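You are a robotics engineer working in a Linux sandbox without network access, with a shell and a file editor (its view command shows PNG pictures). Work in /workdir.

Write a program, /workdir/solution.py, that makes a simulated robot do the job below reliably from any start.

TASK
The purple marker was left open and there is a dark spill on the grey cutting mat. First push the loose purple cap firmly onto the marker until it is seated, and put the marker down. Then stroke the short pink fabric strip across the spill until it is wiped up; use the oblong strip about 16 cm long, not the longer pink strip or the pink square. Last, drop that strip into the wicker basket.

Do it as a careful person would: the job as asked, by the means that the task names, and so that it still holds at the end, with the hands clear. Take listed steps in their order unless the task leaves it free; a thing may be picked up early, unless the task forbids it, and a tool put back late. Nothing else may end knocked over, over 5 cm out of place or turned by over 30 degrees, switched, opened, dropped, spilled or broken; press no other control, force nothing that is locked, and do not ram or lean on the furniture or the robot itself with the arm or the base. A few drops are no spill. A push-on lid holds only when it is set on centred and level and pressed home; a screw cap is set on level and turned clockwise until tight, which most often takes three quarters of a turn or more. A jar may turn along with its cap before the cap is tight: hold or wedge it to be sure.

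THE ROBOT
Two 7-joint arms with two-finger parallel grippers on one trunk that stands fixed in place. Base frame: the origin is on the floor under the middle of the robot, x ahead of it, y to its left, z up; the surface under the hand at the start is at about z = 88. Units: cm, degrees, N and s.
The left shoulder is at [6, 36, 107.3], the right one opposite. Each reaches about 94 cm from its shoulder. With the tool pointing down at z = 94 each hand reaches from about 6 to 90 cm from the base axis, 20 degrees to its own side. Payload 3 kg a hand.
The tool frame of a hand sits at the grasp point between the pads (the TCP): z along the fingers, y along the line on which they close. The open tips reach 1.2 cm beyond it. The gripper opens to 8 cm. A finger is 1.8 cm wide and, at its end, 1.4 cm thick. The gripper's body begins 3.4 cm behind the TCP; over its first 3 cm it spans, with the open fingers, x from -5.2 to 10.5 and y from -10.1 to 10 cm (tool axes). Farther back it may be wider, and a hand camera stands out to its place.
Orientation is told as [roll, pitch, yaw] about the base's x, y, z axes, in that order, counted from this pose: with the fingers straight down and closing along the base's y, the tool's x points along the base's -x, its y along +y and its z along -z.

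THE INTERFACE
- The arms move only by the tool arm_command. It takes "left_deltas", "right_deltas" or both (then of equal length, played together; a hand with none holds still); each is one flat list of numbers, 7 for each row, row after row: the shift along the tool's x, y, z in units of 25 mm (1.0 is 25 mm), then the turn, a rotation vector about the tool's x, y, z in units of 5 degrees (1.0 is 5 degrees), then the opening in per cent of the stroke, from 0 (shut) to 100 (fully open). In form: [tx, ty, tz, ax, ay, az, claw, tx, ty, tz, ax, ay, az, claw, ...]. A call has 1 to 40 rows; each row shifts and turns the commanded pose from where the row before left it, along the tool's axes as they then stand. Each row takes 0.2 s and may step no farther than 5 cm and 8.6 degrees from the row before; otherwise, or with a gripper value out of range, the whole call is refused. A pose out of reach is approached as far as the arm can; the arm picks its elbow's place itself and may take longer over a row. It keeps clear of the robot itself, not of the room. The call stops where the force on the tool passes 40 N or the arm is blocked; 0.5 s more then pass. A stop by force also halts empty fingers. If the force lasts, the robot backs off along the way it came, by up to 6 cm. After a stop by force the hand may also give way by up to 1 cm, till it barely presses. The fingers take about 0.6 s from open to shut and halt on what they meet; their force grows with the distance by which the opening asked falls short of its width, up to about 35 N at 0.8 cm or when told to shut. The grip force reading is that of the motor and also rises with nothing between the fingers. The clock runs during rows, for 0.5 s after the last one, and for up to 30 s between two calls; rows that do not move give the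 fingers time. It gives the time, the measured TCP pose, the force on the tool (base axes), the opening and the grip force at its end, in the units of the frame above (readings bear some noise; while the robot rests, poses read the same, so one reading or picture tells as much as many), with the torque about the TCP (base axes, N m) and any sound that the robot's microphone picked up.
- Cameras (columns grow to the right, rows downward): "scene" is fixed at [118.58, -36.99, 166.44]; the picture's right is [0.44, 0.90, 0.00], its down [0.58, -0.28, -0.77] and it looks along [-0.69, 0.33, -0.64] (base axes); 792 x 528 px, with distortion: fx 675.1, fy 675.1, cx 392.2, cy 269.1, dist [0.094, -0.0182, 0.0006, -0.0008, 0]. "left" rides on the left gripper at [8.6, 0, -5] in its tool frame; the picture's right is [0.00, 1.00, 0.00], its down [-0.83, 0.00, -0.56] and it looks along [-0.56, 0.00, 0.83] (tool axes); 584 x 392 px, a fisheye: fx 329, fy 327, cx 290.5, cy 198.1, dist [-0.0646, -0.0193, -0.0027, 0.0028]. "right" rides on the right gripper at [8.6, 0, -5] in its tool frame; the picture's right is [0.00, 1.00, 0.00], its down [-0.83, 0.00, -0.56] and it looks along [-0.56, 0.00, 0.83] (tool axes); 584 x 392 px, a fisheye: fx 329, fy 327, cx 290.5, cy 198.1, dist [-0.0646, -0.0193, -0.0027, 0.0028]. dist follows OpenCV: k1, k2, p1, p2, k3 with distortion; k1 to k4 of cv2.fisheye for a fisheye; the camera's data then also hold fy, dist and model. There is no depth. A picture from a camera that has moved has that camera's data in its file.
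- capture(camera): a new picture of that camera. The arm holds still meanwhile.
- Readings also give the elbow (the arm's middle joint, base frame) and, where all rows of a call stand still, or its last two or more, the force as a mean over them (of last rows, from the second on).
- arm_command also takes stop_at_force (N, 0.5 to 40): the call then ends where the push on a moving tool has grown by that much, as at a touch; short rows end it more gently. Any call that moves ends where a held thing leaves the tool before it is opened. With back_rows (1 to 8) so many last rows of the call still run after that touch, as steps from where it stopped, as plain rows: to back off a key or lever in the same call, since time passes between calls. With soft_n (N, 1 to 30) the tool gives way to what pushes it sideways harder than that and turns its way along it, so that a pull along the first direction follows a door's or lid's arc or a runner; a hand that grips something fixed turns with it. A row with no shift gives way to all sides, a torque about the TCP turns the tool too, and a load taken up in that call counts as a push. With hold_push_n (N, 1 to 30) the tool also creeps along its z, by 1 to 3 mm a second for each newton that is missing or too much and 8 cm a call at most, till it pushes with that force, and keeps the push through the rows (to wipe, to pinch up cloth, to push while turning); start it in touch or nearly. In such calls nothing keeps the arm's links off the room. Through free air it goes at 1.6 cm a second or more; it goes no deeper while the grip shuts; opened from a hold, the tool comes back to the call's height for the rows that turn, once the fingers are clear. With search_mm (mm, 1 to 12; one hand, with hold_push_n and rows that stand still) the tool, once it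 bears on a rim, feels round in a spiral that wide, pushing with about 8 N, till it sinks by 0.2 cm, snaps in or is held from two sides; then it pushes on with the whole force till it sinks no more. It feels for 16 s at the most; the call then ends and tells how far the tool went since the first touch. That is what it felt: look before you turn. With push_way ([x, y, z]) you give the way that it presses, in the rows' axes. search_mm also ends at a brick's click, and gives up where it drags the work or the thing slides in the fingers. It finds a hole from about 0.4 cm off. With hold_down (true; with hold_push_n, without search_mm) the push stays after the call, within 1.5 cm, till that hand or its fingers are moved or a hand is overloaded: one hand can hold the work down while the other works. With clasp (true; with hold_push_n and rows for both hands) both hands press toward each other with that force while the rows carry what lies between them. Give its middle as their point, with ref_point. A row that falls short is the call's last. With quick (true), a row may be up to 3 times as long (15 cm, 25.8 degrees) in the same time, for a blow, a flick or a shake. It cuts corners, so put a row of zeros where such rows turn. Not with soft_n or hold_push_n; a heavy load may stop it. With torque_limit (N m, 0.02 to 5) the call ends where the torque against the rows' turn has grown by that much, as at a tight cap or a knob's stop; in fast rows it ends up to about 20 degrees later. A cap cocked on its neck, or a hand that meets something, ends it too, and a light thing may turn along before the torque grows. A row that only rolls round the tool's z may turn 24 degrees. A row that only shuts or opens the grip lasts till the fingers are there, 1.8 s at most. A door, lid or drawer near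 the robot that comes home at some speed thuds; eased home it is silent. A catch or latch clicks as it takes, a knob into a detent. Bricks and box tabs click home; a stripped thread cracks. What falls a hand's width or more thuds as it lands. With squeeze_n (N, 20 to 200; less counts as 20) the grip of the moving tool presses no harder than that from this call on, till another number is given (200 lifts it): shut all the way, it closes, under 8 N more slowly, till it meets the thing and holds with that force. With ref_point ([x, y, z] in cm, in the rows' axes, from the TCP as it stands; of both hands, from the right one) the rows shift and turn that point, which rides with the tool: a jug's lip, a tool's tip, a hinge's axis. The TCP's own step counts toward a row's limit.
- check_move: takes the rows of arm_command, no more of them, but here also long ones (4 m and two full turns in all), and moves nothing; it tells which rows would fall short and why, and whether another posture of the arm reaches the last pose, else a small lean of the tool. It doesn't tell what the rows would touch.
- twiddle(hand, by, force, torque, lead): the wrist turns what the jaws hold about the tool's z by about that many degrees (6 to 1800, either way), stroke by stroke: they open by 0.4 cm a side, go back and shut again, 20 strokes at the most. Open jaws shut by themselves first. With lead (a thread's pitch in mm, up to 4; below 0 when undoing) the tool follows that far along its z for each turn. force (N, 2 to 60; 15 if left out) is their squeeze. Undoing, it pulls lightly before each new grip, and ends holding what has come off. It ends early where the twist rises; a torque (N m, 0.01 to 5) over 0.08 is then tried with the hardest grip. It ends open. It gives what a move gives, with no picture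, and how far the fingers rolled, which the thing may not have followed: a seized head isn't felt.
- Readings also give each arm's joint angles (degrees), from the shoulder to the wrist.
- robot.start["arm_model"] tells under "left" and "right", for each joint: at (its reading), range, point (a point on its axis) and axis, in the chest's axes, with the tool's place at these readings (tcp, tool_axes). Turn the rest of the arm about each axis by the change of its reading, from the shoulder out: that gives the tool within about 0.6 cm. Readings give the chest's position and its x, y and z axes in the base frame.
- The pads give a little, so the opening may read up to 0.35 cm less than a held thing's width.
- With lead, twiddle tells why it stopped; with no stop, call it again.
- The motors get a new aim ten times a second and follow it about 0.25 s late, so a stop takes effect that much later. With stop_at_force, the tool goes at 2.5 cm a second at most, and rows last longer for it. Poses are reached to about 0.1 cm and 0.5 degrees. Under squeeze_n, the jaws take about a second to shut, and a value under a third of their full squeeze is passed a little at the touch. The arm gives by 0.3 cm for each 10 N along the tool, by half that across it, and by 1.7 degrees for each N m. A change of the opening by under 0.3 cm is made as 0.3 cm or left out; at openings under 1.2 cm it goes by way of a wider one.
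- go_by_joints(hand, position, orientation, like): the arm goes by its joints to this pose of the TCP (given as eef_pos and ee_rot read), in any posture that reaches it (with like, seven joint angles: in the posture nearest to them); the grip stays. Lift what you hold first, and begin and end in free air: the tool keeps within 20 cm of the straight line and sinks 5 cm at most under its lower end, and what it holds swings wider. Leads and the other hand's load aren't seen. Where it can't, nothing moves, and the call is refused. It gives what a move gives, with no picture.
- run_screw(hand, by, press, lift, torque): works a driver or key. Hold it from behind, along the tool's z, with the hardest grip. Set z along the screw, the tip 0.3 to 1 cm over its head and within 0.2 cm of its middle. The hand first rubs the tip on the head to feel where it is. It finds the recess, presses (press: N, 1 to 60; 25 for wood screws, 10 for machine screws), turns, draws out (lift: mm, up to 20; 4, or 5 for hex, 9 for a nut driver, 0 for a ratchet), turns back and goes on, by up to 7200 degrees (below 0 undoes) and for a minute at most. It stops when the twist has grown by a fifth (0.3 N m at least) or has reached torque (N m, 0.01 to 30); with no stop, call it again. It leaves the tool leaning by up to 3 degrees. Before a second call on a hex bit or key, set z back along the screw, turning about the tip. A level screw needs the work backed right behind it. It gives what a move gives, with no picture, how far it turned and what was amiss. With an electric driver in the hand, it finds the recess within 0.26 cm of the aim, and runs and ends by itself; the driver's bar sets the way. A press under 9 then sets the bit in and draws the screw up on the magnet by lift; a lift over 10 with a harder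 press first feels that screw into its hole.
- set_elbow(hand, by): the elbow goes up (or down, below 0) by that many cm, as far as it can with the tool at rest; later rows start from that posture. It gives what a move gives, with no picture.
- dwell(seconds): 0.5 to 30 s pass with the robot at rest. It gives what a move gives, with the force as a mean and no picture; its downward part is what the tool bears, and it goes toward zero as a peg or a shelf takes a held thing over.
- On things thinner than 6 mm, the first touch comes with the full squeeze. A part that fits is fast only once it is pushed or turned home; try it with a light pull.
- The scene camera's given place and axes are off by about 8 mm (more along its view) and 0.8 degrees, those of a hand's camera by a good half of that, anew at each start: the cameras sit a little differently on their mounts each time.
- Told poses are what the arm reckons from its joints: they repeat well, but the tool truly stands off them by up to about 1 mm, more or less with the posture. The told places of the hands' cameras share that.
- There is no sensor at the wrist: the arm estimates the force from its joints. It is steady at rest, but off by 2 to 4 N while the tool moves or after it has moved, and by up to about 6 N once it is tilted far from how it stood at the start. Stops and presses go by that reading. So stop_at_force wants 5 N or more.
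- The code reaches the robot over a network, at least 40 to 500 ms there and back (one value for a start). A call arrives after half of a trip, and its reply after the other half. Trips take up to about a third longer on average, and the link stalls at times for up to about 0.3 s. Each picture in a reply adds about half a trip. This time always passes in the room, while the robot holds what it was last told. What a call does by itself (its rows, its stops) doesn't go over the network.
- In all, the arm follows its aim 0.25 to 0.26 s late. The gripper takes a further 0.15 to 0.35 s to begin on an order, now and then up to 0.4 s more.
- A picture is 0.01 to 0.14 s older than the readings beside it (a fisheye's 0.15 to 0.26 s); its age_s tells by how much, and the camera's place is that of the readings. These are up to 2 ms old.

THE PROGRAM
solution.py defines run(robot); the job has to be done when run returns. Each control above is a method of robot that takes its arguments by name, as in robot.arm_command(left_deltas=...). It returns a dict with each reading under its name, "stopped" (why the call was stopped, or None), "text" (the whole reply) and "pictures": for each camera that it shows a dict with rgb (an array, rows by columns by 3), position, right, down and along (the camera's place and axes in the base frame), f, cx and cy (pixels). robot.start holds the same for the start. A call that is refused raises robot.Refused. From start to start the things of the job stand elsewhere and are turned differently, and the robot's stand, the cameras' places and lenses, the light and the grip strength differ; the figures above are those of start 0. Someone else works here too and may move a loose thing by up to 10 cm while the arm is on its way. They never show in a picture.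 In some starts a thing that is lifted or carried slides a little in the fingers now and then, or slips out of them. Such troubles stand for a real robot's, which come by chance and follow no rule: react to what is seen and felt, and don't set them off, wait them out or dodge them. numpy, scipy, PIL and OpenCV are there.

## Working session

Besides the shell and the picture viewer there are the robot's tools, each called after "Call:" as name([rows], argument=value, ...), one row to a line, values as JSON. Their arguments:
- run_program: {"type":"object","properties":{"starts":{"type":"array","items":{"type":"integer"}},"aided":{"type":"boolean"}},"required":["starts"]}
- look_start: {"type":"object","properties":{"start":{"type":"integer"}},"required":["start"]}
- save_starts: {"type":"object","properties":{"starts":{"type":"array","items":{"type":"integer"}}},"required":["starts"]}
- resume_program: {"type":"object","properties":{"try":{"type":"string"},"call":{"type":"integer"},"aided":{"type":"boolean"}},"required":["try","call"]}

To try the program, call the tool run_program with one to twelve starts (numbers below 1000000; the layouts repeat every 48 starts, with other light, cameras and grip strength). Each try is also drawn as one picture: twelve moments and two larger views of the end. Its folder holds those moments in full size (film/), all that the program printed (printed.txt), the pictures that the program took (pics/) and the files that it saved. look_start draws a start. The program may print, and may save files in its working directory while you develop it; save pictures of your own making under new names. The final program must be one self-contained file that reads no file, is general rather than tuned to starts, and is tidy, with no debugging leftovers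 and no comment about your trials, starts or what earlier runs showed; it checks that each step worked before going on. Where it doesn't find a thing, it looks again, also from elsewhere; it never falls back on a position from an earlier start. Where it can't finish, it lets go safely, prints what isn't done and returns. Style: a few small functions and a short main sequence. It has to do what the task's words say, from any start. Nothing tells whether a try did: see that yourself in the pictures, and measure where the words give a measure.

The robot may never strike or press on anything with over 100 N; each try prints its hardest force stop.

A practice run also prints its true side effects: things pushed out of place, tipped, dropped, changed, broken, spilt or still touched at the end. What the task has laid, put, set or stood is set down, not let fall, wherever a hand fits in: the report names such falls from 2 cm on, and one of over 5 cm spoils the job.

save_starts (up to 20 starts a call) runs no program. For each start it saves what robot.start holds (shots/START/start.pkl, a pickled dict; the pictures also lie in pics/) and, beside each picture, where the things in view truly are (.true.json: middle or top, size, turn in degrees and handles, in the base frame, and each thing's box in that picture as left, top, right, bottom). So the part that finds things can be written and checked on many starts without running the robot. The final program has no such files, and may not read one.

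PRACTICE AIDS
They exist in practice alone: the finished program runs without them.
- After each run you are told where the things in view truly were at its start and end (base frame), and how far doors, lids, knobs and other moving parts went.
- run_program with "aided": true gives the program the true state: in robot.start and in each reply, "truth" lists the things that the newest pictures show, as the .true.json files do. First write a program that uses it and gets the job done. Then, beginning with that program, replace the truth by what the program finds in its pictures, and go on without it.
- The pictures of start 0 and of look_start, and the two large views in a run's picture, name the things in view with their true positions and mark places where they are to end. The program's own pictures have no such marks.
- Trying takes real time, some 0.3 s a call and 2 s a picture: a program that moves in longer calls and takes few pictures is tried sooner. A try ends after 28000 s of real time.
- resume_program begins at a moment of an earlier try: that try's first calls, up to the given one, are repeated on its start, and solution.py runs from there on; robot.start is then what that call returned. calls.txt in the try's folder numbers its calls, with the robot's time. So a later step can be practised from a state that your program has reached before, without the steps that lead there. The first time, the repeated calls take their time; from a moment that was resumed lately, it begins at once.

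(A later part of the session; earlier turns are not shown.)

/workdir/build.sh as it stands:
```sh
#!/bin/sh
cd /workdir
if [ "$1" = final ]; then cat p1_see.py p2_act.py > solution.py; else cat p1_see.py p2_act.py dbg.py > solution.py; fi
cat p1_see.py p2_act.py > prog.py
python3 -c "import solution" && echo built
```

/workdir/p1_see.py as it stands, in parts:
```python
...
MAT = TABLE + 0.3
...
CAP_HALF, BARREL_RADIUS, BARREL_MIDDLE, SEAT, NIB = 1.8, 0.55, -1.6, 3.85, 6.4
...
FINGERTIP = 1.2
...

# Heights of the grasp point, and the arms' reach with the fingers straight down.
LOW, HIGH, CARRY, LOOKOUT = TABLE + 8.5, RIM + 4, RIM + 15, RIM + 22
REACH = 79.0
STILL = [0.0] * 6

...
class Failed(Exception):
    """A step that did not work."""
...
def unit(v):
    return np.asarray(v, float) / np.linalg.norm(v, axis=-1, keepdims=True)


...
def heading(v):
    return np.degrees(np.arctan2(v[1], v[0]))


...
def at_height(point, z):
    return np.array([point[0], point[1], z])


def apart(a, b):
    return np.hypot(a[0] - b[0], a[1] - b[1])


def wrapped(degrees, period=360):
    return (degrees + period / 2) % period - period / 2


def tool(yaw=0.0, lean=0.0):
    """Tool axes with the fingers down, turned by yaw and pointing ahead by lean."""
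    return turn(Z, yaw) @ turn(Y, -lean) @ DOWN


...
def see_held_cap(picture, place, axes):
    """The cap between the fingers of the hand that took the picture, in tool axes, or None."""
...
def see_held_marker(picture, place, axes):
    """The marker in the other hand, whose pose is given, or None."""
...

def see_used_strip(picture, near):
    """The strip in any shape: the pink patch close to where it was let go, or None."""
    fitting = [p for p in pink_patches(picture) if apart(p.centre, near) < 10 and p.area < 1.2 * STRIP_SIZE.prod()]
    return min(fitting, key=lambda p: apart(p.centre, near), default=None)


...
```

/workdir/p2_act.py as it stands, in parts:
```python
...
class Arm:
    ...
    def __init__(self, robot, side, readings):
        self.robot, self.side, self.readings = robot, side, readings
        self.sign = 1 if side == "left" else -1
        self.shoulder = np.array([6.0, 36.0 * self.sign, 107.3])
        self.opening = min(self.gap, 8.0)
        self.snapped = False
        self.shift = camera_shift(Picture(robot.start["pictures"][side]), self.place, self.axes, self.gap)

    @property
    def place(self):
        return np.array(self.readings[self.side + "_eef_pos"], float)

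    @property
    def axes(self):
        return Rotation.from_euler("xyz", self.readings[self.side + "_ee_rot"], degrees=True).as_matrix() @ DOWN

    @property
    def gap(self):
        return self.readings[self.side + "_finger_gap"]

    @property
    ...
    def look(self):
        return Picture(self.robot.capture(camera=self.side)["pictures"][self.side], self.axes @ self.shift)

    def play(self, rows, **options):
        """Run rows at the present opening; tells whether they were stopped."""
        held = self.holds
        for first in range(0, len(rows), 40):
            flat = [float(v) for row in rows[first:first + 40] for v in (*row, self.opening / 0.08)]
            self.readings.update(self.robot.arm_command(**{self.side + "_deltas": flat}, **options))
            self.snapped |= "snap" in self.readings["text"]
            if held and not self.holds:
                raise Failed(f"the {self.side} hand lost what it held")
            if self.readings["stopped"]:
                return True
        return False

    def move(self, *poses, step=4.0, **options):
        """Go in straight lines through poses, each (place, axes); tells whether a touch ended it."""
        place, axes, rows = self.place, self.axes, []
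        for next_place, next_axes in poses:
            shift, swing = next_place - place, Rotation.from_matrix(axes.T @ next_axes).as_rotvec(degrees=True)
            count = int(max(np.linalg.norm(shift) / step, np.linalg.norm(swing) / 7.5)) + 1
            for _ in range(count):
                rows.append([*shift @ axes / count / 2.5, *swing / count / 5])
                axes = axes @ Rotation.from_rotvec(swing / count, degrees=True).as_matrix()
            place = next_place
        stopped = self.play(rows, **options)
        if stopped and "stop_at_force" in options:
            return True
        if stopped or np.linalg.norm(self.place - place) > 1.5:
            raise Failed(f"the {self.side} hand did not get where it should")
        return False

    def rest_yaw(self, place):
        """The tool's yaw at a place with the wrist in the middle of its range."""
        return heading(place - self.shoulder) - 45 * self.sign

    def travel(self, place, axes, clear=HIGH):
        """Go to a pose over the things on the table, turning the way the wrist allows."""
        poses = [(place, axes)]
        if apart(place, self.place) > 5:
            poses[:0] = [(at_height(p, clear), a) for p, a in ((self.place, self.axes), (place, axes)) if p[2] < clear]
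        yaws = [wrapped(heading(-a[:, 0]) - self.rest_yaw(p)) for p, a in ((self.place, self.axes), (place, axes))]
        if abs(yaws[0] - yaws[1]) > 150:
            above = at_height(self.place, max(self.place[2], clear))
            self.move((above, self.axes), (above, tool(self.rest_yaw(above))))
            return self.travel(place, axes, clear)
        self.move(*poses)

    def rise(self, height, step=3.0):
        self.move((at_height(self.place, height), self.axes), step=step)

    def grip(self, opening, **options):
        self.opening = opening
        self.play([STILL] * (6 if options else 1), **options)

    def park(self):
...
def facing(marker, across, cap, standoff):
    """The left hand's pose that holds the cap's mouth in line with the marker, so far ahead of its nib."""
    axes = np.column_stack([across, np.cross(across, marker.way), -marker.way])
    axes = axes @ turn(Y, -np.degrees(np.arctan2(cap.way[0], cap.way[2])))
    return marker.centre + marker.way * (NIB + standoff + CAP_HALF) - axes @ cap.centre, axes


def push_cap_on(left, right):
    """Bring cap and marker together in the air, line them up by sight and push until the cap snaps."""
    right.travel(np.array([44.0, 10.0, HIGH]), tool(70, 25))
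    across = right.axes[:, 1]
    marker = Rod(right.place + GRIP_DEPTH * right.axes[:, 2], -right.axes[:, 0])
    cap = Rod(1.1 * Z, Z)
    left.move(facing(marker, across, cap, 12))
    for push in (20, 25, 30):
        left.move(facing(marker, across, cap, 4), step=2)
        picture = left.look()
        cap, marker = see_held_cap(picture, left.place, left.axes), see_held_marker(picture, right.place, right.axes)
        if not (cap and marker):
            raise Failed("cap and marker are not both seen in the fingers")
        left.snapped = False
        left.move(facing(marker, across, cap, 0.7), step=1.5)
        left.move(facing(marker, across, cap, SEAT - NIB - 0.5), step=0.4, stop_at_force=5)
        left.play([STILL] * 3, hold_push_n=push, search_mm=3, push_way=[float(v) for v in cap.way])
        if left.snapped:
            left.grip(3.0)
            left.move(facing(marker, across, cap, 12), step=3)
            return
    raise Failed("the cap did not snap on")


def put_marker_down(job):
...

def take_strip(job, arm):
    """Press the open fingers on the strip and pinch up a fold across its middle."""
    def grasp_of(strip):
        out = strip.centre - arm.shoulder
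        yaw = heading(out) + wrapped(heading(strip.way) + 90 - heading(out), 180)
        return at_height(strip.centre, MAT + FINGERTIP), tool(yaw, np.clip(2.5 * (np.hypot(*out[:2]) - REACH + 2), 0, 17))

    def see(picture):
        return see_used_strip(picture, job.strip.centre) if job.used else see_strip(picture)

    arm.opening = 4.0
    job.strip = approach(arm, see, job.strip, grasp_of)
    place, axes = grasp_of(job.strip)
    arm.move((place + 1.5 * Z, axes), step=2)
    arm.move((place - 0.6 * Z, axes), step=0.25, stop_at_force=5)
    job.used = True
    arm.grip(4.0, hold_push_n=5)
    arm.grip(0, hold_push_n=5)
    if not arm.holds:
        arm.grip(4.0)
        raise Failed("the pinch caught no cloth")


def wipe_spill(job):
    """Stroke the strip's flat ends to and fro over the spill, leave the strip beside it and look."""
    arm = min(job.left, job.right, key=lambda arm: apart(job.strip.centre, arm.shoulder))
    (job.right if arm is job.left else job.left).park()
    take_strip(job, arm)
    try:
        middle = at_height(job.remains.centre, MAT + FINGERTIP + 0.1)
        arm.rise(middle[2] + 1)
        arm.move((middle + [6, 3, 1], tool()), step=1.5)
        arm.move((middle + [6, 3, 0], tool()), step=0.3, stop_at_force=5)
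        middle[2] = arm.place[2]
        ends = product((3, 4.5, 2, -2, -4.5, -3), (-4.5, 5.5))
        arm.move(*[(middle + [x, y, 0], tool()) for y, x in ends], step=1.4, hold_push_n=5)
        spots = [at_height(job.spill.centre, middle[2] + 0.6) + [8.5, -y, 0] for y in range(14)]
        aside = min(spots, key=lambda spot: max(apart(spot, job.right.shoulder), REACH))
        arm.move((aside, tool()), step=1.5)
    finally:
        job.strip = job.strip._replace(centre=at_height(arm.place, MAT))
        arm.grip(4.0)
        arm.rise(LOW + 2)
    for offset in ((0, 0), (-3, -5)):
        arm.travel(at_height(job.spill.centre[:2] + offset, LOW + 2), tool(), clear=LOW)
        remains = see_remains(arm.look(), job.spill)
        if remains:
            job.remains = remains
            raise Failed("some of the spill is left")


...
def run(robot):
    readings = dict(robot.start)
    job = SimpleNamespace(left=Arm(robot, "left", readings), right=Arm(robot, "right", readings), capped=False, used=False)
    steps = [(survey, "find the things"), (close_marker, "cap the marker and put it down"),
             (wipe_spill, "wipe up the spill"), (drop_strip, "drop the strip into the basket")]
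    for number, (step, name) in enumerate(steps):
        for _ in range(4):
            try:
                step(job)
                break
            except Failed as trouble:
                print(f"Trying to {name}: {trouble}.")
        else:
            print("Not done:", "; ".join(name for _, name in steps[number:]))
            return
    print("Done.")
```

View /workdir/v/a.png

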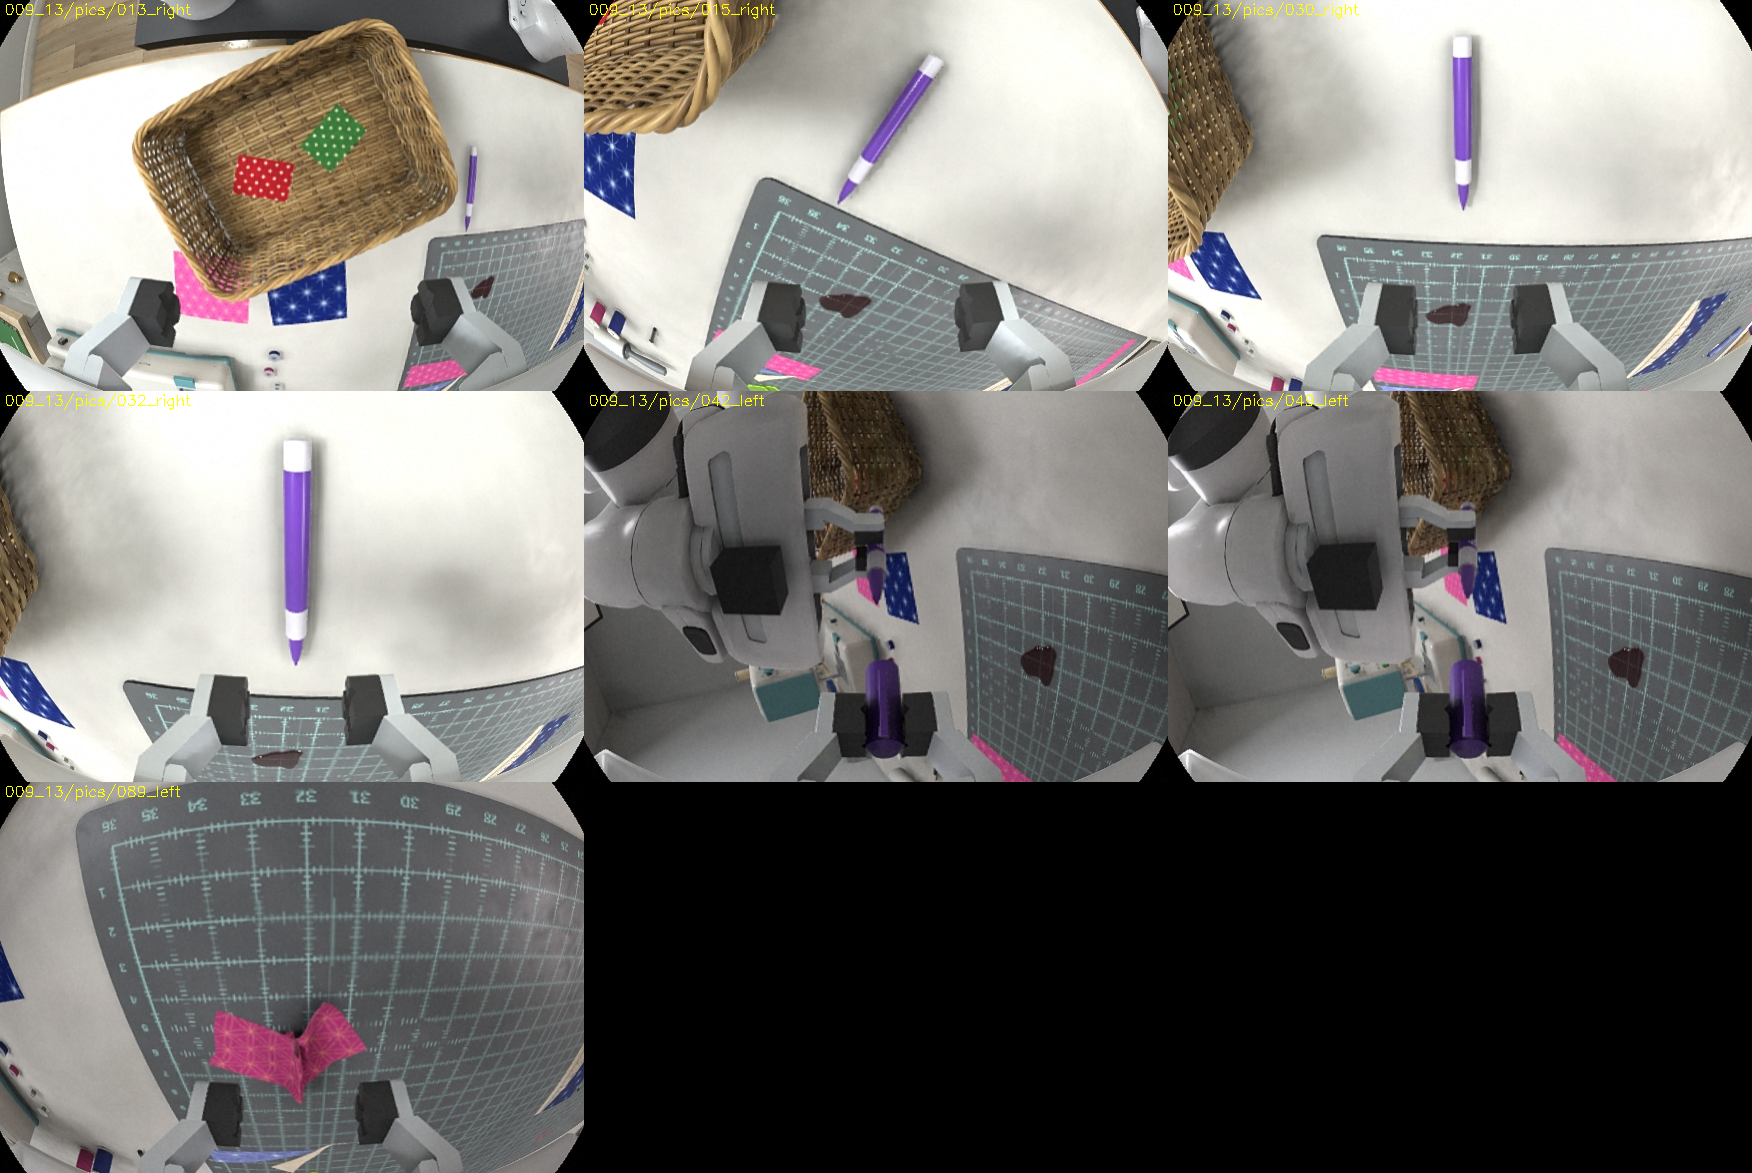

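```bash
cd /workdir && ls -la --time-style=full-iso runs/009*/ | grep -E 'solution|printed|log.txt'; python3 - <<'EOF'
s=open('p2_act.py').read()
def rep(a,b):
    global s
    assert s.count(a)==1,(s.count(a),a)
    s=s.replace(a,b)
rep('''        self.snapped = False
        self.shift''','''        self.holds = self.snapped = False
        self.shift''')
rep('''    @property
    def holds(self):
        return self.opening == 0 and self.gap > 0.07

''','')
rep('''        held = self.holds
        for first''','''        for first''')
rep('''            if held and not self.holds:
                raise''','''            if self.holds and self.gap < 0.07:
                self.holds = False
                raise''')
rep('''        self.opening = opening
        self.play([STILL] * (6 if options else 1), **options)
''','''        self.opening, self.holds = opening, False
        self.play([STILL] * (6 if options else 1), **options)
        self.holds = opening == 0 and self.gap >= 0.07
''')
rep('''    def travel(self, place, axes, clear=HIGH):
        """Go to a pose over the things on the table, turning the way the wrist allows."""
        poses = [(place, axes)]
        if apart(place, self.place) > 5:
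            poses[:0] = [(at_height(p, clear), a) for p, a in ((self.place, self.axes), (place, axes)) if p[2] < clear]
        yaws = [wrapped(heading(-a[:, 0]) - self.rest_yaw(p)) for p, a in ((self.place, self.axes), (place, axes))]
        if abs(yaws[0] - yaws[1]) > 150:
            above = at_height(self.place, max(self.place[2], clear))
            self.move((above, self.axes), (above, tool(self.rest_yaw(above))))
            return self.travel(place, axes, clear)
        self.move(*poses)

    def rise(self, height, step=3.0):
        self.move((at_height(self.place, height), self.axes), step=step)
''','''    def overreach(self, place, axes):
        """How much too far out a pose is for the arm."""
        wrist = place - 21.4 * axes[:, 2] - self.shoulder
        return max(0.0, np.hypot(*wrist[:2]) - 8.8 - np.sqrt(70.5 ** 2 - wrist[2] ** 2))

    def reachable(self, place, axes):
        """The pose, drawn in toward the shoulder as far as the arm needs."""
        return place - self.overreach(place, axes) * unit(at_height(place - self.shoulder, 0)), axes

    def travel(self, place, axes, clear=HIGH):
        """Go to a pose over the things on the table, turning the way the wrist allows."""
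        ends = [(self.place, self.axes), (place, axes)]
        poses = [(at_height(p, max(p[2], clear)), a) for p, a in ends] if apart(place, self.place) > 5 else ends[:]
        yaws = [wrapped(heading(-a[:, 0]) - self.rest_yaw(p)) for p, a in ends]
        if abs(yaws[0] - yaws[1]) > 150:
            middle = at_height((self.place + place) / 2, max(poses[0][0][2], clear))
            poses.insert(1, (middle, tool(self.rest_yaw(middle) + np.mean(yaws))))
        self.move(*[self.reachable(*pose) for pose in poses + ends[1:]])

    def rise(self, height):
        self.move(self.reachable(at_height(self.place, height), self.axes), step=3)
''')
rep('''            count = int(max(np.linalg.norm(shift) / step, np.linalg.norm(swing) / 7.5)) + 1
''','''            count = int(np.ceil(max(np.linalg.norm(shift) / step, np.linalg.norm(swing) / 7.5) - 1e-6))
''')
rep('''    for push in (20, 25, 30):
        left.move(facing(marker, across, cap, 4), step=2)
        picture = left.look()
        cap, marker = see_held_cap(picture, left.place, left.axes), see_held_marker(picture, right.place, right.axes)
        if not (cap and marker):
            raise Failed("cap and marker are not both seen in the fingers")
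        left.snapped = False
        left.move(facing(marker, across, cap, 0.7), step=1.5)
        left.move(facing(marker, across, cap, SEAT - NIB - 0.5), step=0.4, stop_at_force=5)
        left.play([STILL] * 3, hold_push_n=push, search_mm=3, push_way=[float(v) for v in cap.way])
        if left.snapped:
            left.grip(3.0)
            left.move(facing(marker, across, cap, 12), step=3)
            return
    raise Failed("the cap did not snap on")
''','''    left.move(facing(marker, across, cap, 4), step=2)
    picture = left.look()
    cap, marker = see_held_cap(picture, left.place, left.axes), see_held_marker(picture, right.place, right.axes)
    if not (cap and marker):
        raise Failed("cap and marker are not both seen in the fingers")
    left.snapped = False
    left.move(facing(marker, across, cap, 0.7), step=1.5)
    left.move(facing(marker, across, cap, SEAT - NIB - 0.5), step=0.4, stop_at_force=5)
    if not left.snapped:
        left.play([STILL] * 3, hold_push_n=27, search_mm=3, push_way=[float(v) for v in cap.way])
    if left.snapped:
        left.grip(3.0)
    left.move(facing(marker, across, cap, 12), step=3)
    if not left.snapped:
        raise Failed("the cap did not snap on")
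''')
rep('''        out = strip.centre - arm.shoulder
        yaw = heading(out) + wrapped(heading(strip.way) + 90 - heading(out), 180)
        return at_height(strip.centre, MAT + FINGERTIP), tool(yaw, np.clip(2.5 * (np.hypot(*out[:2]) - REACH + 2), 0, 17))
''','''        place, out = at_height(strip.centre, MAT + FINGERTIP), heading(strip.centre - arm.shoulder)
        yaw = out + wrapped(heading(strip.way) + 90 - out, 180)
        lean = min(range(0, 19, 3), key=lambda lean: arm.overreach(place, tool(yaw, lean)))
        return arm.reachable(place, tool(yaw, lean))
''')
rep('''    job.used = True
    arm.grip(4.0, hold_push_n=5)
''','''    if not see_used_strip(arm.look(), job.strip.centre, within=2.5):
        arm.rise(LOW)
        raise Failed("the strip is no longer under the fingers")
    job.used = True
    arm.grip(4.0, hold_push_n=5)
''')
rep('''key=lambda spot: max(apart(spot, job.right.shoulder), REACH))''','''key=lambda spot: job.right.overreach(spot, tool()))''')
rep('''    take_strip(job, arm)
    try:
        arm.rise(CARRY)
''','''    if not arm.holds:
        take_strip(job, arm)
    try:
        arm.rise(CARRY)
''')
rep("for _ in range(4):\n            try","for _ in range(6):\n            try")
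open('p2_act.py','w').write(s)
s=open('p1_see.py').read()
rep('REACH = 79.0\n','')
rep("# Heights of the grasp point, and the arms' reach with the fingers straight down.","# Heights of the grasp point.")
rep("def see_used_strip(picture, near):","def see_used_strip(picture, near, within=10):")
rep("apart(p.centre, near) < 10 and","apart(p.centre, near) < within and")
open('p1_see.py','w').write(s)
EOF
./build.sh; cat > lg.sh <<'EOF'
#!/bin/sh
# lg.sh RUN FROM TO : log excerpt
grep -v '^      #' /workdir/runs/$1/log.txt | awk -v a=$2 -v b=$3 '/^[0-9]+ /{n=$1} n+0>=a+0 && n+0<=b+0' | sed -e 's/stopped in row [0-9]* ([a-z]* hand): the force on the tool changed.*/TOUCH/' -e 's/ yNone tNone//' -e 's/close_marker>//' | cut -c1-${4:-300}
EOF
chmod +x lg.sh
```

```text
-rw-r--r--  1 agent agent   26743 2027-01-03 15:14:03.185960168 +0000 log.txt
-rw-r--r--  1 agent agent     492 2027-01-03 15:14:03.185960168 +0000 printed.txt
-rw-r--r--  1 agent agent   32652 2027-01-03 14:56:17.143971489 +0000 solution.py
-rw-r--r--  1 agent agent   23967 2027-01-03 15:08:10.607403465 +0000 log.txt
-rw-r--r--  1 agent agent     159 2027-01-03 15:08:10.607403465 +0000 printed.txt
-rw-r--r--  1 agent agent   32652 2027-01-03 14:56:17.123462219 +0000 solution.py
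built
```

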